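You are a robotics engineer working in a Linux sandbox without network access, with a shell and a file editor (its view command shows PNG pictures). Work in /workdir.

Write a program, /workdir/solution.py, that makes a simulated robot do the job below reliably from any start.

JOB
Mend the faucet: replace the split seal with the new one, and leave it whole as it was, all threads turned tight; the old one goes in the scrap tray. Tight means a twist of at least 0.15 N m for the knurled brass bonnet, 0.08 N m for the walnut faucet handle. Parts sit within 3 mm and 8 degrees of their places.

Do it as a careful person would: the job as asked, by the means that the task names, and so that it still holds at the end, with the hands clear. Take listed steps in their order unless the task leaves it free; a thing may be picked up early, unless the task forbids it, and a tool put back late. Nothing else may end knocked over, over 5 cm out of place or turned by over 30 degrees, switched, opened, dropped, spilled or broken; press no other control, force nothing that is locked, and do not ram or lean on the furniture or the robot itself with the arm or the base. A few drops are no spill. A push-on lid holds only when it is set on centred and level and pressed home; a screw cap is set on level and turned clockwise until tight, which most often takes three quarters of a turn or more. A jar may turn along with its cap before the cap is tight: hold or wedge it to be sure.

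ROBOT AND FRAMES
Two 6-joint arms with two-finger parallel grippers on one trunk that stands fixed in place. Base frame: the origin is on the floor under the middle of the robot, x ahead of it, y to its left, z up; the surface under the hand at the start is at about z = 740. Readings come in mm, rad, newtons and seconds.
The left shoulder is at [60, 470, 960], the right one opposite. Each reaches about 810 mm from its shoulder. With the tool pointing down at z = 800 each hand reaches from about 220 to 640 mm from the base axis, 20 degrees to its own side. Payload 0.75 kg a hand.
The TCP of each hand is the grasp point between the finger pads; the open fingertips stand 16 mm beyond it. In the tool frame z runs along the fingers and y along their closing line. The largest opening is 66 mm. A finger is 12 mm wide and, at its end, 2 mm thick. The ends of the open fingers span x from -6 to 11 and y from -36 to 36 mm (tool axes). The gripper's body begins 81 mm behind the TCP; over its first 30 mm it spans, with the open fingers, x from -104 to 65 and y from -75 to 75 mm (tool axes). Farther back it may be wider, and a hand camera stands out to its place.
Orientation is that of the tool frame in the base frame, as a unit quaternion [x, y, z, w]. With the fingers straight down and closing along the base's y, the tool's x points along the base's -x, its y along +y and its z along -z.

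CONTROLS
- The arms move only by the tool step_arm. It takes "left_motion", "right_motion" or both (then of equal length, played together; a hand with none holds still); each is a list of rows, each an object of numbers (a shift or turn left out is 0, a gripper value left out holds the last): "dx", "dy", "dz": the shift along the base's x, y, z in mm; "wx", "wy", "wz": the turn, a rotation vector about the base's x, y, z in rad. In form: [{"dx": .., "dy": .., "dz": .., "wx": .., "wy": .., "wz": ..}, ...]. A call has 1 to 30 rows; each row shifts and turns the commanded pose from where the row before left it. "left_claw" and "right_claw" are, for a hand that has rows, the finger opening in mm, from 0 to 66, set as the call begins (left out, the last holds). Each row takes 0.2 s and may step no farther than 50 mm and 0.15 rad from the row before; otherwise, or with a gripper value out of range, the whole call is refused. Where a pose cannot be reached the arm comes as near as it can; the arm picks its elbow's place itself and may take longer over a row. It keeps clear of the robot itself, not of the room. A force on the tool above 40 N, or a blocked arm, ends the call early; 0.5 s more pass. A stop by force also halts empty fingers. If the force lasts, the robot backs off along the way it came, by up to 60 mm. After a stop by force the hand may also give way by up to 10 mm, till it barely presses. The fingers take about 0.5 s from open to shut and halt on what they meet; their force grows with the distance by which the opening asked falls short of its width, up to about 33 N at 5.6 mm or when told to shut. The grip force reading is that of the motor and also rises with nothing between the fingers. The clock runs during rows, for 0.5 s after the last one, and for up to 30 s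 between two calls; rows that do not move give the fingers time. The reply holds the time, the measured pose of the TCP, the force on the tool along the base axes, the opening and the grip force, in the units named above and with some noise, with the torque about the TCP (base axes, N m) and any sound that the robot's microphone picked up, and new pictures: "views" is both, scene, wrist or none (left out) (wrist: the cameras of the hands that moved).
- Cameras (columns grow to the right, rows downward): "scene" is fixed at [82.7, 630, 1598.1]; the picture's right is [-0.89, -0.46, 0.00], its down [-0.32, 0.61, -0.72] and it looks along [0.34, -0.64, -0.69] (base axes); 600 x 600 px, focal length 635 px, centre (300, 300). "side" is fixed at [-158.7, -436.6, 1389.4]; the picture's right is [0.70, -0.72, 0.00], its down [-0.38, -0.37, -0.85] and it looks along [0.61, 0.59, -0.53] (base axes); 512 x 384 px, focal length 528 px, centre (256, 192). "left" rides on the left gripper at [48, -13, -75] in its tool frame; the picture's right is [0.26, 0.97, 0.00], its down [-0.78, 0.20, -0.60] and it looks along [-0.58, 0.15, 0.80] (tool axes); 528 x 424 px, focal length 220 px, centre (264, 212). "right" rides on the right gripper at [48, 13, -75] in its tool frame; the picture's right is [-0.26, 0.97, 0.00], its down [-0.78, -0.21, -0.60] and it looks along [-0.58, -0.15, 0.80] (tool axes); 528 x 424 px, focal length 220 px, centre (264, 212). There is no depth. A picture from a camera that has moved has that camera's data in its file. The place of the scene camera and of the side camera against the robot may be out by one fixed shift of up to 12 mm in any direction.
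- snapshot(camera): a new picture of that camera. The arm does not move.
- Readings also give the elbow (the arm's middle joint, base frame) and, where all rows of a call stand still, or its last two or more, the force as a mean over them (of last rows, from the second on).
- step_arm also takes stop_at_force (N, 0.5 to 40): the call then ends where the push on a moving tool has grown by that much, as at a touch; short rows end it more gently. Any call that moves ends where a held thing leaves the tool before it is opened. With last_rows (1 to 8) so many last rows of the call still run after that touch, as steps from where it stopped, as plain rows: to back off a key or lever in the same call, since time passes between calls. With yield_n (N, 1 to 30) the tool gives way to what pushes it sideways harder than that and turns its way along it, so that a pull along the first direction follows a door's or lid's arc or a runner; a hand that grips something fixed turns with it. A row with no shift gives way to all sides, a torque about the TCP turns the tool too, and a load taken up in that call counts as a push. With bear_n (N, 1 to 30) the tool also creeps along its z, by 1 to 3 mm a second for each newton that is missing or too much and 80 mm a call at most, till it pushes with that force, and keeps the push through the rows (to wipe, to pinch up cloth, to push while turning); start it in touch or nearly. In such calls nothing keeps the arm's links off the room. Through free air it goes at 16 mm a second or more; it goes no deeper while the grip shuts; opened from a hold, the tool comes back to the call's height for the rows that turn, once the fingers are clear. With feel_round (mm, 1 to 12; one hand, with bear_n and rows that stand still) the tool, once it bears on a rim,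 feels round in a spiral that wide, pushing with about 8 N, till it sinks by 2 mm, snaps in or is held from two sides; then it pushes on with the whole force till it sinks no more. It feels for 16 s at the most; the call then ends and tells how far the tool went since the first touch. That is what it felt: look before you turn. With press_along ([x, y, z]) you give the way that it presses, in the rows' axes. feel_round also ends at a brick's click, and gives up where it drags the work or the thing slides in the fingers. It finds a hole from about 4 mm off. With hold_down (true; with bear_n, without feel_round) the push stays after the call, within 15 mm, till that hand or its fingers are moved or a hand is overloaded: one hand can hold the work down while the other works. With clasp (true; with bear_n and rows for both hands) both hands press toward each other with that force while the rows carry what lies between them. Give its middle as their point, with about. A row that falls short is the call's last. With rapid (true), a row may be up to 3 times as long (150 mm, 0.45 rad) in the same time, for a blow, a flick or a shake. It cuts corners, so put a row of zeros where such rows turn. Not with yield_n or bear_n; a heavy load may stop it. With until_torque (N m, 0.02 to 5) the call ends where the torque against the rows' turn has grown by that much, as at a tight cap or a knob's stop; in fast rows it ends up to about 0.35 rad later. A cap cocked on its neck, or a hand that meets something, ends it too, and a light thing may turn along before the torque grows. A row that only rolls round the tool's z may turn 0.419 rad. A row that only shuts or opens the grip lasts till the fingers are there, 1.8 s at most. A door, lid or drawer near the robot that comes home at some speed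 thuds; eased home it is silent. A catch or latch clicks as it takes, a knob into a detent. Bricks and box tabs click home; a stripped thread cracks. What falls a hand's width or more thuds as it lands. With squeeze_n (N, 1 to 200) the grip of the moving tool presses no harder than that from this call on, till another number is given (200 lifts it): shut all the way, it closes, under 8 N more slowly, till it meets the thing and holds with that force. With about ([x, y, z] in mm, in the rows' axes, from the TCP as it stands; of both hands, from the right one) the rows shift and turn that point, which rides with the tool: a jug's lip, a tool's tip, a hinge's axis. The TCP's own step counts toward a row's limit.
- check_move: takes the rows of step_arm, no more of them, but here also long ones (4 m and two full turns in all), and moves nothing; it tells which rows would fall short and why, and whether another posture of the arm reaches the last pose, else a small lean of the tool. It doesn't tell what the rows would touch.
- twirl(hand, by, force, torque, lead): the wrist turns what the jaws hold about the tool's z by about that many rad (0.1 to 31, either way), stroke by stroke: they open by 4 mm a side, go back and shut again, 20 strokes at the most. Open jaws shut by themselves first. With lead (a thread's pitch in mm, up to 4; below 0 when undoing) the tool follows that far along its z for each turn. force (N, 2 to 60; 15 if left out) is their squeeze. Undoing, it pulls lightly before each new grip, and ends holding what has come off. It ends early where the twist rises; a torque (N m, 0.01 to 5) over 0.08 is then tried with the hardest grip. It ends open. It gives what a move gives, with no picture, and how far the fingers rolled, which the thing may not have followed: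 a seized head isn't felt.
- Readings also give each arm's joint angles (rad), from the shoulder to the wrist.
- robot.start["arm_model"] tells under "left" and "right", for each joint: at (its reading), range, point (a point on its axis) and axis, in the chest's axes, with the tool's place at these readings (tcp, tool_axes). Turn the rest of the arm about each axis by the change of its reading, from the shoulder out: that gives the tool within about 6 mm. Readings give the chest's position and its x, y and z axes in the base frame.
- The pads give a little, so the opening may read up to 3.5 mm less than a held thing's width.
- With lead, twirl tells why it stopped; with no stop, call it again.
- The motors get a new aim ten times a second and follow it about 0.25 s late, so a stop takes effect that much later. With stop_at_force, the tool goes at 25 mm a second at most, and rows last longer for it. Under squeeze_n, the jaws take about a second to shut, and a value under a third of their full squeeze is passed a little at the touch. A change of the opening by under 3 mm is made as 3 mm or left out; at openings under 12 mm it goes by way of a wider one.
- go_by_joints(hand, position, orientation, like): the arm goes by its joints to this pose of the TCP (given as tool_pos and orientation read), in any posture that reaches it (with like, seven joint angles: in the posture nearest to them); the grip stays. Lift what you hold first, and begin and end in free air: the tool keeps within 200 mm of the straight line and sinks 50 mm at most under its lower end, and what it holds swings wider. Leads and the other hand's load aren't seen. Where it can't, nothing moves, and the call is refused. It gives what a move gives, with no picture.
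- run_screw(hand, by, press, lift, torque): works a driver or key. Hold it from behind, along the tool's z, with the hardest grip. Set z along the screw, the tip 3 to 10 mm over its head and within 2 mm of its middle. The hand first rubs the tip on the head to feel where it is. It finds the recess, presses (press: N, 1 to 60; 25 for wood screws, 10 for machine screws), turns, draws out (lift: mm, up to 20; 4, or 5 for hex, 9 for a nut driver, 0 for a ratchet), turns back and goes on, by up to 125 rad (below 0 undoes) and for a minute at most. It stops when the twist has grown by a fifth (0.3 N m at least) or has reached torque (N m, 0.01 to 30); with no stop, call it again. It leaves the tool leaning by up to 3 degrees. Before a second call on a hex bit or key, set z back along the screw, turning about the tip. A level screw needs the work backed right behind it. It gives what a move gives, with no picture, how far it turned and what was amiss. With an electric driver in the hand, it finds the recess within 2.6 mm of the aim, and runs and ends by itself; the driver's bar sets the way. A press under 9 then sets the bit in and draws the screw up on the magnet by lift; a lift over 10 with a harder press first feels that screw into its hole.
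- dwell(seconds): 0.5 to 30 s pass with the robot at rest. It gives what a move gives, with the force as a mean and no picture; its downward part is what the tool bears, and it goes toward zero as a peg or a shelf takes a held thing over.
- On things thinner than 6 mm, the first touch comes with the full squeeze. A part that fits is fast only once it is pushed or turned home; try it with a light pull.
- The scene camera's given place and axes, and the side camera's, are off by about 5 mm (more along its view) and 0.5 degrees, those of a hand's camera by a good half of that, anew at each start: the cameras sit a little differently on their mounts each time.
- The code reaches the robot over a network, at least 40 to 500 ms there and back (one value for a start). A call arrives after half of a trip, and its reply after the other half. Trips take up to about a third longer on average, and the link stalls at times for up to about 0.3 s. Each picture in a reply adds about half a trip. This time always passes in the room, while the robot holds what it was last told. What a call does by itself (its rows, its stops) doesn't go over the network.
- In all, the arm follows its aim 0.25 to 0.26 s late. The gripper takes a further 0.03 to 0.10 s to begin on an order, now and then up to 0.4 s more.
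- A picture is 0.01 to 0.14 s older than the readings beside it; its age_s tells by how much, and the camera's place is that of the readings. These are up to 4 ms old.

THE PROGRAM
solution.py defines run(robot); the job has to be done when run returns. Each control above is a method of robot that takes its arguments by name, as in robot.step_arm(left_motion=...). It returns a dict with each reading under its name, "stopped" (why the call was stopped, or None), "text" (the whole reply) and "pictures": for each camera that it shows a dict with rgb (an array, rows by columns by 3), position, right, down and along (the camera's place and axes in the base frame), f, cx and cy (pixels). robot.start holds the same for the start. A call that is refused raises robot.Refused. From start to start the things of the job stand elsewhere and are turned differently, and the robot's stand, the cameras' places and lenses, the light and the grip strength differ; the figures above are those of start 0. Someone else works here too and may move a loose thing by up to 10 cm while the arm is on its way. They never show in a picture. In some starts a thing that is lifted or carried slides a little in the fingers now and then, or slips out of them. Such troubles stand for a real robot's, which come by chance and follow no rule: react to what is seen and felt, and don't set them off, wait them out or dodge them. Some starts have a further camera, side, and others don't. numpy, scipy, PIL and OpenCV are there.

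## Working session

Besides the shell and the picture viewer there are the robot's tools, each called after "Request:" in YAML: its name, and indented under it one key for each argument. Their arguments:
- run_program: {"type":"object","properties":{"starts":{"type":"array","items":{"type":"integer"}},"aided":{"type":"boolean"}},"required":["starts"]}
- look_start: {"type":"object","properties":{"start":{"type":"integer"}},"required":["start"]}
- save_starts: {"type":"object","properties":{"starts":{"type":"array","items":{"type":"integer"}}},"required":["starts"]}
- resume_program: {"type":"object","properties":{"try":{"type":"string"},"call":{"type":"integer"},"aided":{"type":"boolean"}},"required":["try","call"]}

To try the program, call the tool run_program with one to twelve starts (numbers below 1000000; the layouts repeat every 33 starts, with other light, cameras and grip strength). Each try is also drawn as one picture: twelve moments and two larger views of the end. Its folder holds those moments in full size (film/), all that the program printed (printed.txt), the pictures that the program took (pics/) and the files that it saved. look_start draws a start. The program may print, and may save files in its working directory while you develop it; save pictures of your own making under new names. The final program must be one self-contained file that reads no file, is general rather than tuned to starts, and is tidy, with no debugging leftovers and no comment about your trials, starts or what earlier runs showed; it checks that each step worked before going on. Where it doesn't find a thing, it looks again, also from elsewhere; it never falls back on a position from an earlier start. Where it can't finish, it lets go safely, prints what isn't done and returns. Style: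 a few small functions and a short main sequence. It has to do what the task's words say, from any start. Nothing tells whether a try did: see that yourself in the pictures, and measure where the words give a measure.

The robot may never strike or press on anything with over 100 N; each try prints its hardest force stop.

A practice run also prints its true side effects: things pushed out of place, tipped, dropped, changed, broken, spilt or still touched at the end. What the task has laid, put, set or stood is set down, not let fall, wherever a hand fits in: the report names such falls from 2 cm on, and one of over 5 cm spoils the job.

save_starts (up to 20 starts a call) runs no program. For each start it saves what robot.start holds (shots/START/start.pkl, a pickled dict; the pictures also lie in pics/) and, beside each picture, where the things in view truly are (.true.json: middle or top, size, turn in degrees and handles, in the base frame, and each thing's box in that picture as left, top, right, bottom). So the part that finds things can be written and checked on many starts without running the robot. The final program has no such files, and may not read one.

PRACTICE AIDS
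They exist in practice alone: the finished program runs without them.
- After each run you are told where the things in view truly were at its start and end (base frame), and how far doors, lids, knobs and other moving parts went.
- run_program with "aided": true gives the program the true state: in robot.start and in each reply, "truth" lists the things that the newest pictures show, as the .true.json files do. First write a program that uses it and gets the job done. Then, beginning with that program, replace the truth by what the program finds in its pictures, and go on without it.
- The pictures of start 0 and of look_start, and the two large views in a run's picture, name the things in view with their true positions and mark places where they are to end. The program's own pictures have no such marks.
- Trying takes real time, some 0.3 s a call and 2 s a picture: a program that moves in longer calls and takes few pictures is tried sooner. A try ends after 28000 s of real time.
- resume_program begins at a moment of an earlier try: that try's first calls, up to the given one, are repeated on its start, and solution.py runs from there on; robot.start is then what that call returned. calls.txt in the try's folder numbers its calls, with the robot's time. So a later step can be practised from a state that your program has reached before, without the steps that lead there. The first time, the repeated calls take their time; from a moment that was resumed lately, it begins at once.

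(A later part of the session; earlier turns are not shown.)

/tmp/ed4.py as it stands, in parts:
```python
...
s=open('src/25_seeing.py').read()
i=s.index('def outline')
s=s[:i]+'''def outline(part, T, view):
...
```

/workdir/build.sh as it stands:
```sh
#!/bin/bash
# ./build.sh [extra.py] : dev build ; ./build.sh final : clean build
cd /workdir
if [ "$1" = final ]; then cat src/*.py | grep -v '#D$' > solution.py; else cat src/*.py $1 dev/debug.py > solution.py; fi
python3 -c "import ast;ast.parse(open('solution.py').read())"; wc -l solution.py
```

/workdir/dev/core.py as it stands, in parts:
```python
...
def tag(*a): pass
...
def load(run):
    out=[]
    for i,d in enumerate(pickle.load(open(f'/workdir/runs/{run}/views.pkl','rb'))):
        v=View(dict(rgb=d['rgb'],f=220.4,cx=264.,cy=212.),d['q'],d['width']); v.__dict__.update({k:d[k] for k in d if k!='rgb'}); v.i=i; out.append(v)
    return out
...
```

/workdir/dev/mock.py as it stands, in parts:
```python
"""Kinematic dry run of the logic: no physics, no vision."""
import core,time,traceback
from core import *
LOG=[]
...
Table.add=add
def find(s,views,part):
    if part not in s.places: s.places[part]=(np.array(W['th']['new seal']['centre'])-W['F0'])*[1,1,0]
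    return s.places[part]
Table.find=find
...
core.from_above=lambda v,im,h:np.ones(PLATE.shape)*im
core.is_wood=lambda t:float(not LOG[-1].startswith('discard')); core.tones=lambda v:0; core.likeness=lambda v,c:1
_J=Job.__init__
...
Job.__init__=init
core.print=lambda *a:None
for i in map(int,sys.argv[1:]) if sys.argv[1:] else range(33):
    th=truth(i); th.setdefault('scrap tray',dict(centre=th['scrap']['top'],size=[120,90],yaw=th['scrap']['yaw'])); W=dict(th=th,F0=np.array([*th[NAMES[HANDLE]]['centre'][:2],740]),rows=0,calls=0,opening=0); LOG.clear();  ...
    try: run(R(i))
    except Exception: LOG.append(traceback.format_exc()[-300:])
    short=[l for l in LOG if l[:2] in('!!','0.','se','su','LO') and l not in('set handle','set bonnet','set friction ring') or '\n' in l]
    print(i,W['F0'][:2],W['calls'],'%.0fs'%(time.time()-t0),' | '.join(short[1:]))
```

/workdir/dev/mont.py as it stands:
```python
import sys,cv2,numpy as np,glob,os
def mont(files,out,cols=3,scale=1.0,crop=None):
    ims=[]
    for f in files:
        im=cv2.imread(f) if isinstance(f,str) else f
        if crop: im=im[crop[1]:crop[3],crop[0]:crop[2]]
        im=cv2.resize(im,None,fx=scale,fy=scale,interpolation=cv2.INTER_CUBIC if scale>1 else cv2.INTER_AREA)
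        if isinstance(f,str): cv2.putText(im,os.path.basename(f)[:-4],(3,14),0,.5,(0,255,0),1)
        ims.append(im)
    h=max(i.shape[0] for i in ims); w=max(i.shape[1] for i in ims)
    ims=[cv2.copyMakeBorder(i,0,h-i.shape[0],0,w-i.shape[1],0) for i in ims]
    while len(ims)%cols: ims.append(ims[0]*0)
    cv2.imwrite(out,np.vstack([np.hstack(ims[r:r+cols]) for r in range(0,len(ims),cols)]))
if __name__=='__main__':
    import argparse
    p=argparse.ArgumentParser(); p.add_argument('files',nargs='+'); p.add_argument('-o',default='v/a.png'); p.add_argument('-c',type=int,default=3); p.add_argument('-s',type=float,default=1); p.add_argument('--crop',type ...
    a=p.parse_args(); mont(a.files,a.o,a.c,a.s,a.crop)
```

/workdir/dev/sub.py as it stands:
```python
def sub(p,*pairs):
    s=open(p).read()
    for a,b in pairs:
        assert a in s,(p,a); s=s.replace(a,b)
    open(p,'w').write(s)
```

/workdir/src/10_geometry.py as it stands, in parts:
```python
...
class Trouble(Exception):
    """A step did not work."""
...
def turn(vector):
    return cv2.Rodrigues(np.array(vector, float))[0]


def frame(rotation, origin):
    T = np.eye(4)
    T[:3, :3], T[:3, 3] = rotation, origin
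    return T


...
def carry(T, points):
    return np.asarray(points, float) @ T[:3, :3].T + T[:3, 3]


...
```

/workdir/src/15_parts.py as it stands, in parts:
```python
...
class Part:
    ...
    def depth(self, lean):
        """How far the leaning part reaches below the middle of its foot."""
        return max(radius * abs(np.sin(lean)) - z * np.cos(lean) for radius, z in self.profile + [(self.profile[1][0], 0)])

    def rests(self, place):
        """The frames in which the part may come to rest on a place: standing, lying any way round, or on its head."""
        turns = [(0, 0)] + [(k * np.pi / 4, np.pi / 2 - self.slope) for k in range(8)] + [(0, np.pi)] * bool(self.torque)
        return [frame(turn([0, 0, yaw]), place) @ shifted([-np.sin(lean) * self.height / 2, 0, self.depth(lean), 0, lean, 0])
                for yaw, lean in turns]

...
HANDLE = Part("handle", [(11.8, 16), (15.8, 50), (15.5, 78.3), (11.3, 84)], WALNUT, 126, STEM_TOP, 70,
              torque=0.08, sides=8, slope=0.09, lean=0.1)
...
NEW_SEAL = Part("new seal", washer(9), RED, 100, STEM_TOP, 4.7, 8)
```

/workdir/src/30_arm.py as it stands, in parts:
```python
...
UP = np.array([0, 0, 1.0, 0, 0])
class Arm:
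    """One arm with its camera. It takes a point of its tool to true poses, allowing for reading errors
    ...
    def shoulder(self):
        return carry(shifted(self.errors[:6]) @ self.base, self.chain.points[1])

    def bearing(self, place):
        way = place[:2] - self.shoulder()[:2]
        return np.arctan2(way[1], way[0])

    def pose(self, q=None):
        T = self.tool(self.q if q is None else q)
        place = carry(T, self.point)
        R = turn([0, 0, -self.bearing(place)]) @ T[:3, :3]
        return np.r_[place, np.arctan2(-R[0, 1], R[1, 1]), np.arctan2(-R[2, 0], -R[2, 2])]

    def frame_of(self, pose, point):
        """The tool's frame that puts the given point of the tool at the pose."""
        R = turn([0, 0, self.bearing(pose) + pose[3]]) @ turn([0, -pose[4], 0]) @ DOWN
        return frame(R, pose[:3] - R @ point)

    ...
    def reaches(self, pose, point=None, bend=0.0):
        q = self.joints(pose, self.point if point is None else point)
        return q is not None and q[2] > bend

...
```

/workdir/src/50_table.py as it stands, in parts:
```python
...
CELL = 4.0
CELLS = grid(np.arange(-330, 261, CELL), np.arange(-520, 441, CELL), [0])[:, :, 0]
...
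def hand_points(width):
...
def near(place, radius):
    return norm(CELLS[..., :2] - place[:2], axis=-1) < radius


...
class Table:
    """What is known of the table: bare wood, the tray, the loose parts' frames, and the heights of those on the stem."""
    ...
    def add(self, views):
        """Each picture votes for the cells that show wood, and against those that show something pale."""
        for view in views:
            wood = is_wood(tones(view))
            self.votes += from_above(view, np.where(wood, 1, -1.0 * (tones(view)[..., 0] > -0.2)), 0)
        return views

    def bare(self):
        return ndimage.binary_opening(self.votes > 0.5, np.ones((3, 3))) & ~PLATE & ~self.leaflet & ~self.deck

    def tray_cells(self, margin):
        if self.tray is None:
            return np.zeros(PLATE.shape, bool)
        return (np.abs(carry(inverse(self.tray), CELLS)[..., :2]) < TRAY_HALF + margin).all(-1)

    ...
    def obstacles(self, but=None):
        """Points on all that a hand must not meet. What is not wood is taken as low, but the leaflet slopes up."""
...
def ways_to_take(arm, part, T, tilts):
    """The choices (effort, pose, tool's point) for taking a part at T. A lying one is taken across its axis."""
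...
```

```bash
cd /workdir; python3 - <<'E'
import sys; sys.path.insert(0,'dev')
from sub import sub
sub('dev/mock.py',
("""def find(s,views,part):
    if part not in s.places: s.places[part]=(np.array(W['th']['new seal']['centre'])-W['F0'])*[1,1,0]
    return s.places[part]""",
"""def find(s,views,part,any_way=False):
    if part in W['fallen']: s.places[part]=W['fallen'][part]
    if part not in s.places:
        if part is NEW_SEAL and not s.lost.get(part): s.places[part]=frame(np.eye(3),(np.array(W['th']['new seal']['centre'])-W['F0'])*[1,1,0])
        else: s.places[part]=W['left'][part]
    return s.places[part]
_lg=let_go
def lg(arm,opening,lift=48):
    if arm.held:
        p=arm.pose(); lean=p[4]-arm.upright; part=arm.held; W['fallen'].pop(part,None)
        if abs(lean)<=part.lean+.02: W['left'][part]=frame(np.eye(3),p[:3]*[1,1,0])
        else:
            R=turn([0,0,arm.bearing(p)+p[3]])@turn([0,-np.sign(lean)*(np.pi/2-part.slope),0]); W['left'][part]=frame(R,np.r_[p[:2],part.depth(np.pi/2-part.slope)]); W['fallen'][part]=W['left'][part]
        if abs(lean)>.02 or abs(arm.upright)>.8: LOG.append('leave %s %s lean %.2f tilt %.2f'%(part.name,arm.hand[0],lean,p[4]))
    _lg(arm,opening,lift)
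core.let_go=lg
_sd=set_down
def sd(job,*a):
    part=job.arm.held
    if part.name==os.environ.get('DROP') and not W.get('dropped'):
        W['dropped']=1; rnd=np.random.default_rng(W['i']); bare=job.table.bare()&~job.table.tray_cells(30)
        gap=ndimage.distance_transform_edt(bare)*CELL; c=CELLS[(gap>part.height/2+5)&near(np.zeros(2),220)]; c=c[rnd.integers(len(c))]
        T=part.rests(c)[rnd.integers(1,9)]; W['fallen'][part]=T; job.arm.width=0; LOG.append('leave DROP %s ax %s'%(c[:2],T[:2,2])); raise Trouble('dropped')
    _sd(job,*a)
core.set_down=sd"""),
("core.is_wood=lambda t:float(not LOG[-1].startswith('discard'))","core.is_wood=lambda t:np.bool_(not [l for l in LOG if l[:2] not in ('le','LO')][-1].startswith('discard'))"),
("rows=0,calls=0,opening=0)","rows=0,calls=0,opening=0,fallen={},left={},i=i)"),
("('!!','0.','se','su','LO')","('!!','se','su','LO','le')"),
("import core,time,traceback","import core,time,traceback,os"),
("core.print=lambda *a:None","core.print=lambda *a:LOG.append('!!'+str(a[0])) if 'Stopped' in a[0] else None"),
)
E
(python3 dev/mock.py $(seq 0 16) > /tmp/m1.txt 2>&1 &); python3 dev/mock.py $(seq 17 32) > /tmp/m2.txt 2>&1; sleep 5; cat /tmp/m1.txt /tmp/m2.txt | cut -c1-250
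```

```text
0 [470. 110.] 365 4s LOW | LOW | leave split seal l lean 0.25 tilt 0.25
1 [420. 110.] 401 5s LOW | LOW | set split seal | survey | set new seal | LOW | LOW
2 [370.  60.] 401 5s LOW | LOW | set split seal | survey | set new seal | LOW | LOW
3 [370.  60.] 376 5s LOW | LOW | set split seal | survey
4 [470.  60.] 453 4s LOW | LOW | set split seal | LOW | LOW | survey
5 [470.  60.] 454 5s LOW | LOW | set split seal | LOW | LOW | survey
6 [370.  60.] 376 5s LOW | LOW | set split seal | survey
7 [420. 110.] 402 6s LOW | LOW | set split seal | survey | set new seal | LOW | LOW
8 [470. 160.] 377 4s LOW | LOW | leave split seal l lean 0.12 tilt 0.12 | survey | set new seal | LOW | LOW
9 [470. 210.] 342 3s LOW | LOW
10 [370.  60.] 377 4s LOW | LOW | set split seal | survey
11 [470.  60.] 454 5s LOW | LOW | set split seal | LOW | LOW | survey
12 [420.  10.] 479 6s LOW | LOW | set split seal | LOW | LOW | survey | set new seal | LOW | LOW
13 [420. 110.] 376 5s LOW | LOW | set split seal | survey
14 [470. 160.] 367 4s LOW | LOW | leave split seal l lean 0.12 tilt 0.12 | set new seal | LOW | LOW | LOW | LOW | LOW | LOW | LOW
15 [470.  60.] 454 5s LOW | LOW | set split seal | LOW | LOW | survey
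16 [420. 110.] 401 6s LOW | LOW | set split seal | LOW | LOW | survey | set new seal | LOW | LOW | LOW | LOW
17 [470.  60.] 454 5s LOW | LOW | set split seal | LOW | LOW | survey
18 [470.  60.] 453 5s LOW | LOW | set split seal | LOW | LOW | survey
19 [370.  60.] 403 5s LOW | LOW | set split seal | survey | set new seal | LOW | LOW
20 [470. 210.] 343 3s LOW | LOW | leave split seal l lean -0.25 tilt -0.25
21 [420.  10.] 478 6s LOW | LOW | set split seal | LOW | LOW | survey | set new seal | LOW | LOW
22 [470.  60.] 453 4s LOW | LOW | set split seal | survey
23 [370.  60.] 401 5s LOW | LOW | set split seal | survey | set new seal | LOW | LOW
24 [470.  60.] 454 4s LOW | LOW | set split seal | LOW | LOW | survey
25 [370.  60.] 377 4s LOW | LOW | set split seal | survey
26 [470.  60.] 479 6s LOW | LOW | set split seal | LOW | LOW | survey | set new seal | LOW | LOW
27 [470.  60.] 454 6s LOW | LOW | set split seal | survey
28 [420. 110.] 378 4s LOW | LOW | set split seal | survey
29 [370.  60.] 376 6s LOW | LOW | set split seal | survey
30 [420.  10.] 454 8s LOW | LOW | set split seal | LOW | LOW | survey | leave split seal r lean -0.12 tilt 0.38
31 [370.  10.] 398 5s LOW | LOW | set split seal | LOW | LOW | survey
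32 [470. 160.] 377 4s LOW | LOW | survey | set new seal | LOW | LOW
```

```bash
cd /workdir; sed -i "s/('!!','se','su','LO','le')/('!!','le')/" dev/mock.py; (DROP=handle python3 dev/mock.py > /tmp/m1.txt 2>&1 &); DROP=bonnet python3 dev/mock.py > /tmp/m2.txt 2>&1; sleep 20; cat /tmp/m1.txt /tmp/m2.txt | sed 's/leave //g; s/!!dropped | //; s/ lean / /g; s/ tilt /@/g' | cut -c1-330
```

```text
0 [470. 110.] 379 5s split seal l 0.25@0.25
1 [420. 110.] 418 6s !!dropped
2 [370.  60.] 418 5s !!dropped
3 [370.  60.] 391 6s !!dropped
4 [470.  60.] 468 6s !!dropped
5 [470.  60.] 469 8s !!dropped
6 [370.  60.] 392 7s !!dropped
7 [420. 110.] 417 6s !!dropped
8 [470. 160.] 391 4s split seal l 0.12@0.12
9 [470. 210.] 357 4s !!dropped
10 [370.  60.] 392 5s !!dropped
11 [470.  60.] 469 5s !!dropped
12 [420.  10.] 494 6s !!dropped
13 [420. 110.] 392 4s !!dropped
14 [470. 160.] 383 4s split seal l 0.12@0.12
15 [470.  60.] 469 4s !!dropped
16 [420. 110.] 417 6s !!dropped
17 [470.  60.] 469 4s !!dropped
18 [470.  60.] 468 5s !!dropped
19 [370.  60.] 418 5s !!dropped
20 [470. 210.] 357 4s split seal l -0.25@-0.25
21 [420.  10.] 494 6s !!dropped
22 [470.  60.] 469 4s !!dropped
23 [370.  60.] 417 5s !!dropped
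24 [470.  60.] 468 4s !!dropped
25 [370.  60.] 392 5s !!dropped
26 [470.  60.] 494 6s !!dropped
27 [470.  60.] 468 4s !!dropped
28 [420. 110.] 393 4s !!dropped
29 [370.  60.] 391 5s !!dropped
30 [420.  10.] 468 5s split seal r -0.12@0.38
31 [370.  10.] 414 5s !!dropped
32 [470. 160.] 392 4s !!dropped
0 [470. 110.] 387 6s split seal l 0.25@0.25
1 [420. 110.] 425 7s !!dropped
2 [370.  60.] 424 4s !!dropped
3 [370.  60.] 398 5s !!dropped
4 [470.  60.] 475 4s !!dropped
5 [470.  60.] 475 4s !!dropped
6 [370.  60.] 398 5s !!dropped
7 [420. 110.] 423 5s !!dropped
8 [470. 160.] 400 4s split seal l 0.12@0.12
9 [470. 210.] 365 3s !!dropped
10 [370.  60.] 398 5s !!dropped
11 [470.  60.] 475 5s !!dropped
12 [420.  10.] 500 6s !!dropped
13 [420. 110.] 398 4s !!dropped
14 [470. 160.] 390 6s split seal l 0.12@0.12
15 [470.  60.] 475 6s !!dropped
16 [420. 110.] 423 8s !!dropped
17 [470.  60.] 475 8s !!dropped
18 [470.  60.] 476 7s !!dropped
19 [370.  60.] 423 6s !!dropped
20 [470. 210.] 364 4s split seal l -0.25@-0.25
21 [420.  10.] 500 5s !!dropped
22 [470.  60.] 476 4s !!dropped
23 [370.  60.] 423 5s !!dropped
24 [470.  60.] 476 4s !!dropped
25 [370.  60.] 398 4s !!dropped
26 [470.  60.] 500 6s !!dropped
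27 [470.  60.] 475 4s !!dropped
28 [420. 110.] 399 3s !!dropped
29 [370.  60.] 398 5s !!dropped
30 [420.  10.] 476 5s split seal r -0.12@0.38
31 [370.  10.] 421 5s !!dropped
32 [470. 160.] 398 4s !!dropped
```

```bash
cd /workdir; ./build.sh
```

```text
1470 solution.py
```

Request:
run_program:
  starts: [40,44,62,34,38,41,45,53]
  aided: true

```text
start 40: the program ran to its end; ended at 1197 s after 763 calls; force stops 0; side effects: none; picture: runs/027_start40/film.png
truly, at the start (base frame, mm): new seal middle [520.0, 38.0, 744.0], turned -139.0 degrees; knurled brass bonnet middle [420.0, 110.0, 845.0], turned -90.0 degrees; walnut faucet handle middle [420.0, 110.0, 908.0], turned -90.0 degrees; scrap top [422.0, -133.0, 744.0], turned -109.0 degrees; scrap tray middle [422.0, -133.0, 753.0], turned -109.0 degrees; peg board middle [385.0, 352.0, 751.0], turned -73.0 degrees
truly, at the end (base frame, mm): new seal middle [420.0, 110.0, 845.0], turned -161.0 degrees; knurled brass bonnet middle [420.0, 110.0, 846.0], turned 177.0 degrees; walnut faucet handle middle [420.0, 110.0, 908.0], turned -177.0 degrees; split seal middle [424.0, -138.0, 748.0], turned -138.0 degrees; scrap top [423.0, -133.0, 744.0], turned -109.0 degrees; peg board middle [385.0, 352.0, 751.0], turned -73.0 degrees; scrap tray middle [423.0, -133.0, 753.0], turned -109.0 degrees
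Trying again: the left arm was stopped (stopped in row 4 (left hand): the held thing left the tool; the commanded pose is now the measured one)
The faucet is mended.
cpu 62 s, 88 views

start 44: the program ran to its end; ended at 1206 s after 882 calls; force stops 0; side effects: none; picture: runs/027_start44/film.png
truly, at the start (base frame, mm): new seal middle [326.0, -15.0, 744.0], turned 55.0 degrees; knurled brass bonnet middle [470.0, 60.0, 845.0], turned -90.0 degrees; walnut faucet handle middle [470.0, 60.0, 908.0], turned -90.0 degrees; scrap top [465.0, -191.0, 744.0], turned -3.0 degrees; peg board middle [337.0, 201.0, 751.0], turned -106.0 degrees; scrap tray middle [465.0, -191.0, 753.0], turned -3.0 degrees
truly, at the end (base frame, mm): new seal middle [470.0, 60.0, 844.0], turned 59.0 degrees; knurled brass bonnet middle [470.0, 60.0, 846.0], turned -79.0 degrees; walnut faucet handle middle [470.0, 60.0, 908.0], turned -134.0 degrees; split seal middle [463.0, -197.0, 748.0], turned -41.0 degrees; scrap top [458.0, -189.0, 744.0], turned -4.0 degrees; peg board middle [337.0, 201.0, 751.0], turned -106.0 degrees; scrap tray middle [458.0, -189.0, 753.0], turned -4.0 degrees
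The faucet is mended.
cpu 34 s, 66 views

start 62: the program ran to its end; ended at 1641 s after 700 calls; force stops 0; side effects: none; picture: runs/027_start62/film.png
truly, at the start (base frame, mm): new seal middle [276.0, -20.0, 744.0], turned 171.0 degrees; knurled brass bonnet middle [370.0, 60.0, 845.0], turned -90.0 degrees; walnut faucet handle middle [370.0, 60.0, 908.0], turned -90.0 degrees; scrap top [374.0, -105.0, 744.0], turned -89.0 degrees; scrap tray middle [374.0, -105.0, 753.0], turned -89.0 degrees; peg board middle [375.0, 307.0, 751.0], turned -88.0 degrees; leaflet middle [587.0, 51.0, 873.0], turned -94.0 degrees
truly, at the end (base frame, mm): new seal middle [371.0, 60.0, 845.0], turned 110.0 degrees; knurled brass bonnet middle [370.0, 60.0, 846.0], turned 143.0 degrees; walnut faucet handle middle [277.0, 82.0, 755.0], turned 53.0 degrees; split seal middle [374.0, -111.0, 748.0], turned -37.0 degrees; scrap top [374.0, -105.0, 744.0], turned -89.0 degrees; peg board middle [375.0, 307.0, 751.0], turned -88.0 degrees; scrap tray middle [374.0, -105.0, 753.0], turned -89.0 degrees
Trying again: the left arm was stopped (stopped in row 9 (left hand): the held thing left the tool; the commanded pose is now the measured one)
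Trying again: the place for the bonnet has changed
Trying again: no hand gets at the handle
Trying again: no hand gets at the handle
Trying again: no hand gets at the handle
Trying again: no hand gets at the handle
Trying again: no hand gets at the handle
Trying again: the handle is nowhere to be seen
Trying again: the handle is nowhere to be seen
Trying again: the handle is nowhere to be seen
Stopped: giving up on the handle. Not done: mount the handle.
cpu 508 s, 124 views

start 34: the program ran to its end; ended at 1072 s after 692 calls; force stops 0; side effects: none; picture: runs/027_start34/film.png
truly, at the start (base frame, mm): new seal middle [325.0, -98.0, 744.0], turned -137.0 degrees; knurled brass bonnet middle [420.0, 110.0, 845.0], turned -90.0 degrees; walnut faucet handle middle [420.0, 110.0, 908.0], turned -90.0 degrees; scrap top [449.0, -129.0, 744.0], turned 75.0 degrees; peg board middle [336.0, 338.0, 751.0], turned -56.0 degrees; scrap tray middle [449.0, -129.0, 753.0], turned 75.0 degrees; leaflet middle [631.0, 219.0, 873.0], turned -77.0 degrees
truly, at the end (base frame, mm): new seal middle [420.0, 110.0, 845.0], turned -179.0 degrees; knurled brass bonnet middle [420.0, 110.0, 846.0], turned 170.0 degrees; walnut faucet handle middle [420.0, 110.0, 908.0], turned -163.0 degrees; split seal middle [452.0, -135.0, 748.0], turned -139.0 degrees; scrap top [449.0, -129.0, 744.0], turned 75.0 degrees; peg board middle [336.0, 338.0, 751.0], turned -56.0 degrees
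The faucet is mended.
cpu 37 s, 73 views

start 38: the program ran to its end; ended at 1363 s after 924 calls; force stops 0; side effects: none; picture: runs/027_start38/film.png
truly, at the start (base frame, mm): new seal middle [318.0, -31.0, 744.0], turned -159.0 degrees; knurled brass bonnet middle [470.0, 60.0, 845.0], turned -90.0 degrees; walnut faucet handle middle [470.0, 60.0, 908.0], turned -90.0 degrees; scrap top [487.0, -87.0, 744.0], turned -75.0 degrees; scrap tray middle [487.0, -87.0, 753.0], turned -75.0 degrees
truly, at the end (base frame, mm): new seal middle [470.0, 60.0, 844.0], turned -161.0 degrees; knurled brass bonnet middle [470.0, 60.0, 846.0], turned -68.0 degrees; walnut faucet handle middle [470.0, 60.0, 908.0], turned -103.0 degrees; split seal middle [493.0, -94.0, 748.0], turned 155.0 degrees; scrap top [487.0, -87.0, 744.0], turned -75.0 degrees; peg board middle [442.0, 291.0, 751.0], turned -110.0 degrees
The faucet is mended.
cpu 35 s, 67 views

start 41: the program ran to its end; ended at 929 s after 603 calls; force stops 0; side effects: none; picture: runs/027_start41/film.png
truly, at the start (base frame, mm): new seal middle [362.0, -52.0, 744.0], turned -179.0 degrees; knurled brass bonnet middle [470.0, 160.0, 845.0], turned -90.0 degrees; walnut faucet handle middle [470.0, 160.0, 908.0], turned -90.0 degrees; scrap top [450.0, 18.0, 744.0], turned -176.0 degrees; scrap tray middle [450.0, 18.0, 753.0], turned -176.0 degrees; peg board middle [300.0, 384.0, 751.0], turned -91.0 degrees
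truly, at the end (base frame, mm): new seal middle [470.0, 160.0, 845.0], turned -126.0 degrees; knurled brass bonnet middle [470.0, 160.0, 846.0], turned 179.0 degrees; walnut faucet handle middle [470.0, 160.0, 908.0], turned -164.0 degrees; split seal middle [454.0, 14.0, 748.0], turned -135.0 degrees; scrap top [451.0, 17.0, 744.0], turned -176.0 degrees; peg board middle [300.0, 384.0, 751.0], turned -91.0 degrees
The faucet is mended.
cpu 34 s, 66 views

start 45: the program ran to its end; ended at 1258 s after 902 calls; force stops 0; side effects: none; picture: runs/027_start45/film.png
truly, at the start (base frame, mm): new seal middle [443.0, -84.0, 744.0], turned 145.0 degrees; knurled brass bonnet middle [420.0, 10.0, 845.0], turned -90.0 degrees; walnut faucet handle middle [420.0, 10.0, 908.0], turned -90.0 degrees; scrap top [414.0, -234.0, 744.0], turned -101.0 degrees; peg board middle [335.0, 217.0, 751.0], turned -66.0 degrees; scrap tray middle [414.0, -234.0, 753.0], turned -101.0 degrees; leaflet middle [612.0, 41.0, 873.0], turned -91.0 degrees
truly, at the end (base frame, mm): new seal middle [420.0, 10.0, 845.0], turned 172.0 degrees; knurled brass bonnet middle [420.0, 10.0, 846.0], turned -94.0 degrees; walnut faucet handle middle [420.0, 10.0, 908.0], turned -109.0 degrees; split seal middle [416.0, -240.0, 748.0], turned -75.0 degrees; scrap top [414.0, -234.0, 744.0], turned -101.0 degrees; peg board middle [335.0, 217.0, 751.0], turned -66.0 degrees; scrap tray middle [414.0, -234.0, 753.0], turned -101.0 degrees
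The faucet is mended.
cpu 37 s, 73 views

start 53: the program ran to its end; ended at 930 s after 576 calls; force stops 0; side effects: none; picture: runs/027_start53/film.png
truly, at the start (base frame, mm): new seal middle [345.0, 96.0, 744.0], turned -2.0 degrees; knurled brass bonnet middle [470.0, 210.0, 845.0], turned -90.0 degrees; walnut faucet handle middle [470.0, 210.0, 908.0], turned -90.0 degrees; scrap top [381.0, -42.0, 744.0], turned -93.0 degrees; peg board middle [374.0, 413.0, 751.0], turned -61.0 degrees; leaflet middle [671.0, 238.0, 873.0], turned -100.0 degrees
truly, at the end (base frame, mm): new seal middle [470.0, 210.0, 844.0], turned 11.0 degrees; knurled brass bonnet middle [470.0, 210.0, 846.0], turned -162.0 degrees; walnut faucet handle middle [470.0, 210.0, 908.0], turned 179.0 degrees; split seal middle [384.0, -33.0, 748.0], turned 127.0 degrees; scrap top [381.0, -42.0, 744.0], turned -93.0 degrees; peg board middle [374.0, 413.0, 751.0], turned -61.0 degrees
The faucet is mended.
cpu 30 s, 54 views
```

```bash
cd /workdir; grep -h MOVED runs/027_*/notes.txt | head; grep -n "##\|TROUBLE\|STOP\|find \|SOUND" runs/027_start62/notes.txt | cut -c1-230 | head -90
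```

```text
430 MOVED scrap tray [465.0, -191.0, 753.0] [458.0, -189.0, 753.0]
1:0 ## survey t=0
36:18 find new seal guess [-94. -80.] score 0.66 [-93.8 -79.5   4.5] axis [0. 0. 1.] truly [-94. -80.   0.]
37:18 ## take handle t=27
103:83 ## set handle t=154
104:84 STOP stopped in row 9 (left hand): the held thing left the tool; the commanded pose is now the measured one [-57.7   7.5 160.9   0.8  -0. ] 0.00 | time_s: 157.7 left_tool_pos: [313.8, 65.4, 973.6] left_orientation: [0.122, 
105:84 TROUBLE the left arm was stopped (stopped in row 9 (left hand): the held thing left the tool; the commanded pose is now the measured one) truly [-93.  22.  -9.] tilt 85
108:87 ## take bonnet t=161
190:169 ## set bonnet t=320
195:171 TROUBLE the place for the bonnet has changed truly [-114.   15.  111.]
196:171 ## set bonnet t=326
213:185 find bonnet guess [-86. 100.] score 0.60 [-86.7  98.7  15.5] axis [0. 0. 1.] truly [-87.  99.   0.]
214:185 ## take friction ring t=343
242:216 ## set friction ring t=376
259:232 find friction ring guess [-86. 156.] score 0.66 [-84.7 154.7   4. ] axis [0. 0. 1.] truly [-86. 155.   0.]
260:232 ## take split seal t=393
287:256 ## set split seal t=422
304:271 find split seal guess [-146. -124.] score 0.62 [-145.4 -126.5    4.5] axis [0. 0. 1.] truly [-146. -126.    0.]
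306:273 ## survey t=451
333:287 ## pick split seal t=474
337:290 find split seal guess [-145.4 -126.5] score 0.63 [-145.7 -126.4    4.5] axis [0. 0. 1.] truly [-146. -126.    0.]
343:301 find split seal guess [-145.7 -126.4] score 0.66 [-145.5 -126.5    4.5] axis [0. 0. 1.] truly [-146. -126.    0.]
349:304 ## discard t=496
367:319 find split seal guess [   6. -172.] score 0.61 [   4.6 -170.7    8.5] axis [0. 0. 1.] truly [   4. -171.    4.]
369:320 ## pick new seal t=522
373:323 find new seal guess [-93.8 -79.5] score 0.74 [-93.7 -80.    4.5] axis [0. 0. 1.] truly [-94. -80.   0.]
378:331 find new seal guess [-93.7 -80. ] score 0.70 [-94.  -79.9   4.5] axis [0. 0. 1.] truly [-94. -80.   0.]
384:334 ## put new seal t=541
410:362 ## on new seal t=572
415:363 ## pick friction ring t=572
419:366 find friction ring guess [-84.7 154.7] score 0.63 [-84.9 154.9   4. ] axis [0. 0. 1.] truly [-86. 155.   0.]
424:374 find friction ring guess [-84.9 154.9] score 0.62 [-84.9 155.3   4. ] axis [0. 0. 1.] truly [-86. 155.   0.]
430:377 ## put friction ring t=589
458:409 ## on friction ring t=622
463:410 ## pick bonnet t=622
467:413 find bonnet guess [-86.7  98.7] score 0.56 [-86.2  99.3  15.5] axis [0. 0. 1.] truly [-87.  99.   0.]
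475:430 find bonnet guess [-86.2  99.3] score 0.55 [-85.9  99.4  15.5] axis [0. 0. 1.] truly [-87.  99.   0.]
481:433 ## put bonnet t=648
501:456 ## screw bonnet t=672
557:518 STOP stopped in row 14 (left hand): the torque grew by the amount asked; the commanded pose is now the measured one [ 0.7 -0.9 88.8  0.1  0. ] 30.50 | time_s: 800.3 left_tool_pos: [371.9, 56.5, 847.8] left_orientation: [0.
565:524 ## on bonnet t=807
570:525 ## seek handle t=807
573:527 find handle guess [-122.   36.] score 0.57 [-92.9  21.1  14.6] axis [-0.9  0.4  0. ] truly [-93.  22.  -9.] tilt 85
574:527 ## examine handle t=811
580:532 find handle guess [-92.9  21.1] score 0.55 [-92.9  21.6  15.5] axis [-0.9  0.5  0.1] truly [-93.  22.  -9.] tilt 85
581:532 TROUBLE no hand gets at the handle truly [-93.  22.  -9.] tilt 85
584:535 ## seek handle t=835
587:537 find handle guess [-122.   36.] score 0.58 [-93.1  20.7  12.9] axis [-0.9  0.4  0.1] truly [-93.  22.  -9.] tilt 85
588:537 find handle guess [-78.  20.] score 0.56 [-93.6  21.3  16.9] axis [-0.9  0.4  0.1] truly [-93.  22.  -9.] tilt 85
589:537 find handle guess [-186. -360.] score 0.19 [-198.8 -380.1   27.1] axis [-0.   1.   0.1] truly [-93.  22.  -9.] tilt 85
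590:537 ## examine handle t=839
596:542 find handle guess [-93.6  21.3] score 0.54 [-93.2  21.4  15.5] axis [-0.9  0.4  0.1] truly [-93.  22.  -9.] tilt 85
597:542 TROUBLE no hand gets at the handle truly [-93.  22.  -9.] tilt 85
600:545 ## seek handle t=869
603:547 find handle guess [-122.   36.] score 0.58 [-93.2  20.9  12.9] axis [-0.9  0.4  0.1] truly [-93.  22.  -9.] tilt 85
604:547 find handle guess [-78.  20.] score 0.58 [-93.1  21.7  16.9] axis [-0.9  0.5  0.1] truly [-93.  22.  -9.] tilt 85
605:547 find handle guess [-186. -360.] score 0.28 [-186.1 -365.    16. ] axis [-0.1 -1.   0.1] truly [-93.  22.  -9.] tilt 85
606:547 ## examine handle t=872
612:552 find handle guess [-93.1  21.7] score 0.54 [-93.   21.4  15.5] axis [-0.9  0.4  0.1] truly [-93.  22.  -9.] tilt 85
613:552 TROUBLE no hand gets at the handle truly [-93.  22.  -9.] tilt 85
616:555 ## seek handle t=904
619:557 find handle guess [-122.   36.] score 0.58 [-93.2  21.2  12.9] axis [-0.9  0.4  0.1] truly [-93.  22.  -9.] tilt 85
620:557 find handle guess [-78.  20.] score 0.57 [-93.6  21.6  16.9] axis [-0.9  0.4  0.1] truly [-93.  22.  -9.] tilt 85
623:559 find handle guess [-122.   40.] score 0.61 [-93.   21.3  12.5] axis [-0.9  0.5  0.1] truly [-93.  22.  -9.] tilt 85
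624:559 find handle guess [-82.  16.] score 0.59 [-94.1  23.1  16.8] axis [-0.9  0.5  0.1] truly [-93.  22.  -9.] tilt 85
625:559 find handle guess [-42. 288.] score 0.15 [-48.7 277.8  14.6] axis [-0.2  1.   0.1] truly [-93.  22.  -9.] tilt 85
628:561 find handle guess [-118.   44.] score 0.54 [-94.1  20.5  13.4] axis [-0.9  0.5  0.1] truly [-93.  22.  -9.] tilt 85
629:561 find handle guess [-74.  28.] score 0.53 [-93.2  23.   17.3] axis [-0.9  0.5  0.1] truly [-93.  22.  -9.] tilt 85
630:561 find handle guess [ 50. 144.] score 0.24 [ 64.3 125.8  26.2] axis [-0.8  0.5  0.1] truly [-93.  22.  -9.] tilt 85
633:563 find handle guess [-118.   28.] score 0.60 [-93.1  21.5  14.9] axis [-0.9  0.5  0. ] truly [-93.  22.  -9.] tilt 85
634:563 find handle guess [-86.  -4.] score 0.57 [-93.2  20.6  17.6] axis [-0.9  0.5  0.1] truly [-93.  22.  -9.] tilt 85
635:563 find handle guess [-190.  -28.] score 0.16 [-203.8   -3.    17.8] axis [0.1 1.  0.1] truly [-93.  22.  -9.] tilt 85
638:565 find handle guess [-186.  244.] score 0.28 [-181.   207.5   24.9] axis [0.1 1.  0.1] truly [-93.  22.  -9.] tilt 85
639:565 find handle guess [-190.  164.] score 0.28 [-193.3  186.2   13.5] axis [ 0.1 -1.   0.1] truly [-93.  22.  -9.] tilt 85
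640:565 find handle guess [-190. -184.] score 0.33 [-190.3 -197.9   16.8] axis [ 0.  -1.   0.1] truly [-93.  22.  -9.] tilt 85
643:567 find handle guess [106. 420.] score 0.20 [131.8 405.1  14.2] axis [-0.6  0.8  0.1] truly [-93.  22.  -9.] tilt 85
647:570 find handle guess [-86.   4.] score 0.33 [-82.8  10.4  15.3] axis [ 0.8 -0.5  0.1] truly [-93.  22.  -9.] tilt 85
648:570 find handle guess [  14. -384.] score 0.17 [  45.4 -386.9   15.8] axis [-1. -0.  0.] truly [-93.  22.  -9.] tilt 85
649:570 find handle guess [ -38. -380.] score 0.16 [   7.  -388.9   11.5] axis [-1.   0.   0.1] truly [-93.  22.  -9.] tilt 85
651:571 ## examine handle t=999
657:576 find handle guess [-82.8  10.4] score 0.52 [-93.3  21.5  16.9] axis [-0.9  0.5  0.1] truly [-93.  22.  -9.] tilt 85
658:576 TROUBLE no hand gets at the handle truly [-93.  22.  -9.] tilt 85
661:579 ## seek handle t=1020
664:581 find handle guess [-122.   36.] score 0.58 [-92.9  21.   12.9] axis [-0.9  0.4  0.1] truly [-93.  22.  -9.] tilt 85
665:581 find handle guess [-78.  20.] score 0.56 [-93.4  21.5  16.9] axis [-0.9  0.4  0.1] truly [-93.  22.  -9.] tilt 85
666:581 find handle guess [-186. -364.] score 0.24 [-194.5 -351.6   27.3] axis [-0.3 -0.9  0.1] truly [-93.  22.  -9.] tilt 85
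669:583 find handle guess [-122.   40.] score 0.61 [-93.6  21.9  13. ] axis [-0.9  0.5  0.1] truly [-93.  22.  -9.] tilt 85
670:583 find handle guess [-82.  16.] score 0.60 [-94.6  23.5  16.8] axis [-0.9  0.5  0.1] truly [-93.  22.  -9.] tilt 85
671:583 find handle guess [-46. 320.] score 0.15 [-50.4 326.6  15.4] axis [-0.1 -1.   0.1] truly [-93.  22.  -9.] tilt 85
674:585 find handle guess [-118.   44.] score 0.54 [-94.   20.6  13.4] axis [-0.9  0.5  0.1] truly [-93.  22.  -9.] tilt 85
675:585 find handle guess [-74.  28.] score 0.52 [-93.3  23.3  17.3] axis [-0.9  0.5  0.1] truly [-93.  22.  -9.] tilt 85
```

View /workdir/runs/027_start62/film.png

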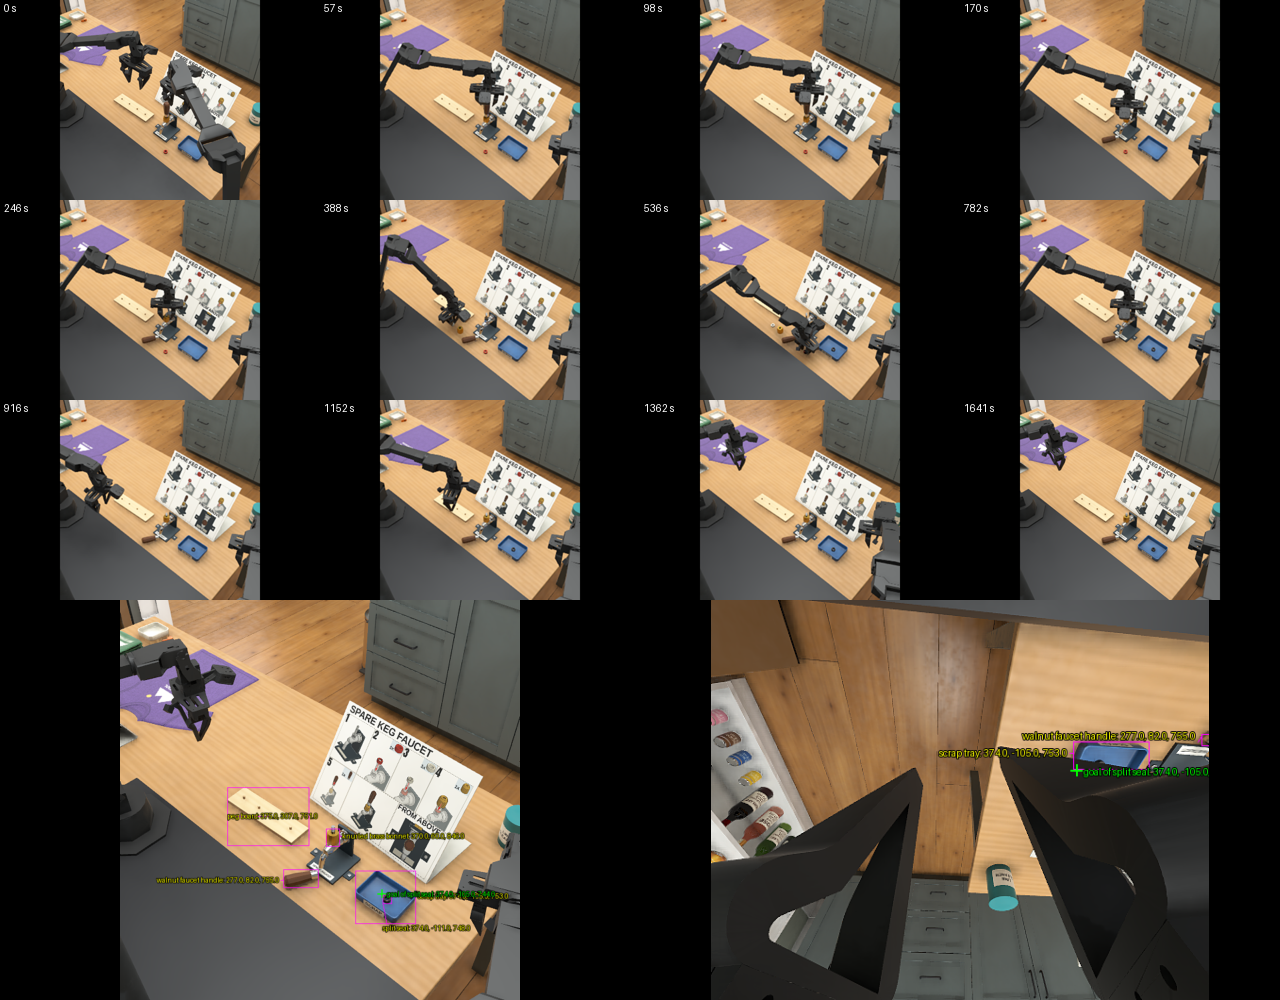

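```bash
cd /workdir; cat > dev/an28.py <<'E'
from core import *
class R:
    def __init__(s,i): s.start=pickle.load(open(f'/workdir/shots/{i%33}/start.pkl','rb'))
V=load('027_start62'); F0=V[-1].F0; print(F0)
arms=[Arm(R(62),h) for h in ('left','right')]
for a in arms: a.base=frame(np.eye(3),-F0)
sv=[v for v in V if v.tag=='survey']
t=Table([v for v in sv if v.hand=='left'],arms[0].shoulder()); t.add([v for v in V if v.tag.startswith('seek')][:2]); del t.stem[HANDLE]
ex=[v for v in V if v.tag=='examine handle'][:2]
t.places[HANDLE]=HANDLE.rests(np.array([-93,22,0.]))[4]
T=t.find(ex,HANDLE,True); print(T)
ob=t.obstacles(but=HANDLE); hand=hand_points(HANDLE.opening)
for level in (70,55,40):
  HANDLE.level=level
  for arm in arms:
    for e,pose,point in ways_to_take(arm,HANDLE,T,(-.5,-.25,0,.25,.5,.7)):
        pts=carry(arm.frame_of(pose,point),hand); g,i=ob.query(np.r_[pts,pts+[0,0,50]]); k=g.argmin()
        print(level,arm.hand,pose[3:],'gap %.0f'%g.min(),ob.data[i[k]].round(),hand[k%len(hand)].round(),'low %.0f'%pts[hand[:,2]<-55,2].min(),arm.reaches(pose,point),arm.reaches(pose+50*UP,point))
E
python3 dev/an28.py | awk 'NR<8 || /True True/'; grep -n -B12 -A12 "TROUBLE" runs/027_start40/notes.txt | sed 's/way \[[^]]*\] //; s/dq \[[^]]*\] //; s/  */ /g'| cut -c1-200
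```

```text
[370.  60. 740.]
[[ -0.07  -0.45  -0.89 -55.57]
 [  0.05  -0.89   0.45   2.62]
 [ -1.    -0.02   0.09  11.9 ]
 [  0.     0.     0.     1.  ]]
70 left [-2.6 -0.5] gap 1 [-198.  104.   95.] [ -54.  -25. -112.] low 50 True True
70 left [ 0.54 -0.5 ] gap 1 [  5. -13.  67.] [ -92.   12. -100.] low 50 True True
70 left [-2.6  -0.25] gap 2 [-226.   76.   95.] [ -92.   12. -100.] low 77 True True
70 left [ 0.54 -0.25] gap 1 [ -7.  -8. 108.] [ -92.   12. -112.] low 77 True True
70 left [-2.6  0. ] gap 15 [-222.   60.   95.] [-105.   25.  -88.] low 82 True True
70 left [0.54 0.  ] gap 3 [-15.  -3. 121.] [-105.   12. -100.] low 82 True True
70 left [-2.6   0.25] gap 9 [-41.   3.  62.] [ 62.  -6. -62.] low 68 True True
70 left [0.54 0.25] gap 2 [-206.   48.   95.] [ 62. -28. -92.] low 68 True True
70 left [-2.6  0.5] gap 2 [-33.  -2.  79.] [ 52.  -6. -92.] low 48 True True
70 left [0.54 0.5 ] gap 2 [-198.    4.   95.] [ 14. -62. -91.] low 48 True True
70 left [-2.6  0.7] gap 1 [ -5.   8. 109.] [  30.  -29. -136.] low 31 True True
70 left [0.54 0.7 ] gap 1 [-222.   32.   95.] [  24.  -50. -112.] low 31 True True
55 left [-2.6 -0.5] gap 1 [-242.   84.   95.] [ -92.   12. -135.] low 49 True True
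55 left [ 0.54 -0.5 ] gap 0 [-7. -8. 94.] [ -54.   12. -112.] low 49 True True
55 left [-2.6  -0.25] gap 1 [-202.   92.   95.] [ -92.  -12. -100.] low 75 True True
55 left [ 0.54 -0.25] gap 1 [ -1. -11. 121.] [ -79.   12. -123.] low 75 True True
55 left [-2.6  0. ] gap 12 [-28.  17.  80.] [ 62. -28. -62.] low 81 True True
55 left [0.54 0.  ] gap 1 [-15.  -3. 109.] [-92.  12. -88.] low 81 True True
55 left [-2.6   0.25] gap 2 [-21.   4.  95.] [ 62. -17. -92.] low 66 True True
55 left [0.54 0.25] gap 7 [-198.   40.   95.] [ 62. -28. -92.] low 66 True True
55 left [-2.6  0.5] gap 0 [  6.  -9. 142.] [  42.  -17. -159.] low 47 True True
55 left [0.54 0.5 ] gap 4 [-198.   -8.   95.] [ 24. -75. -91.] low 47 True True
55 left [-2.6  0.7] gap 1 [-33.   9.  58.] [ 30. -17. -72.] low 30 True True
55 left [0.54 0.7 ] gap 1 [-198.   68.   95.] [ 62.  -6. -82.] low 30 True True
40 left [-2.6 -0.5] gap 1 [-222.   88.   95.] [ -92.    0. -135.] low 47 True True
40 left [ 0.54 -0.5 ] gap 0 [ -5.   8. 104.] [ -30.   29. -112.] low 47 True True
40 left [-2.6  -0.25] gap 2 [-206.   52.   95.] [ -92.   25. -100.] low 74 True True
40 left [ 0.54 -0.25] gap 1 [-15.  -3. 102.] [ -54.   12. -100.] low 74 True True
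40 left [-2.6  0. ] gap 3 [-33.  -2.  79.] [ 62.  -6. -62.] low 80 True True
40 left [0.54 0.  ] gap 2 [ 14.  -6. 109.] [-105.   25.  -88.] low 80 True True
40 left [-2.6   0.25] gap 1 [ -6.   9. 135.] [ 62. -28. -82.] low 65 True True
40 left [0.54 0.25] gap 4 [-10.   4. 142.] [-105.   25. -100.] low 65 True True
40 left [-2.6  0.5] gap 1 [  6.  -9. 121.] [ 62. -17. -92.] low 46 True True
40 left [0.54 0.5 ] gap 8 [-198.   28.   95.] [  42.  -40. -112.] low 46 True True
40 left [-2.6  0.7] gap 1 [-15.  -3.  90.] [  14.  -12. -102.] low 29 True True
40 left [0.54 0.7 ] gap 2 [-202.   32.   95.] [  30.  -40. -124.] low 29 True True
520-463 approach 1 [-91. 95.6 -0. 1.4 0. ] first [-2. 1.5 -1.8] miss [-1.3 1.1 -1.3] trim [ 2.3 0.2 3.8 0.2 -3. 1.9] t 688.00
521-466 approach 2 [-91. 95.6 -0. 1.4 0. ] first [-1.3 0.9 -0.8] miss [-0.8 0.5 -0.5] trim [ 2.6 0.1 5.5 0.4 -3.9 2.1] t 690.60
522-469 approach 3 [-91. 95.6 -0. 1.4 0. ] first [-0.4 0.4 -1.2] miss [-0. 0.1 -0.7] trim [ 2.6 1.2 5.5 0.3 -4.8 2.1] t 693.20
523-470 view 62 pick bonnet
524-470 find bonnet guess [-91. 95.6] score 0.57 [-91.3 95.9 15.5] axis [0. 0. 1.] truly [-91. 96. 0.]
525-471 claw 0 200 w 30.20 30.70 moved [ 0.4 -0.4 0. ]
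526-471 grip bonnet point [ 0.6 0. 23.7] upright -0.00 truly [-91. 95. 0.]
527-472 move l [-90.7 95.1 30.5 1.4 -0. ] miss [ 0.1 -0.2 2. ] Fz -9.40 tw 0.05 w 30.20
528-473 view 63 pick bonnet
529-473 hold bonnet 0.55 [ 0.3 0.1 -0.3] at [-90.8 95.5 28.4] truly [-91. 95. 29.]
530-473 ## put bonnet t=697
531-474 STOP stopped in row 4 (left hand): the held thing left the tool; the commanded pose is now the measured one [-90.4 95.3 102.8 1.4 0. ] 0.00 | time_s: 699.3 left_tool_pos: [332.1, 208.0, 866.5]
532:474 TROUBLE the left arm was stopped (stopped in row 4 (left hand): the held thing left the tool; the commanded pose is now the measured one) truly [-112. 111. -6.] tilt 90
533-476 claw 38 200 w 38.00 0.10 moved [0. 0. 0.]
534-477 move l [-90.4 95.3 132.8 1.4 0. ] miss [ 1.1 -0.8 2.1] Fz -7.40 tw -0.02 w 38.00
535-477 ## seek bonnet t=703
536-478 move l [-192. 22.4 240.6 0. 0. ] miss [ 0.5 -1.8 0.2] Fz -6.10 tw 0.01 w 38.00
537-479 view 64 seek bonnet
538-479 find bonnet guess [-114. 112.] score 0.59 [-111.5 111. 15.6] axis [-0.8 0.6 0. ] truly [-112. 111. -6.] tilt 90
539-479 ## examine bonnet t=706
540-480 claw 60 200 w 60.00 0.00 moved [-0.8 -0.3 0.1]
541-481 move l [-111.5 111. 76. -1. 0. ] miss [-0.5 0.9 0.8] Fz 5.40 tw 0.09 w 60.00
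542-482 view 65 examine bonnet
543-483 move l [-111.5 111. 76. 1. 0. ] miss [-0.1 1. 1.5] Fz 4.70 tw -0.01 w 60.00
544-484 view 66 examine bonnet
```

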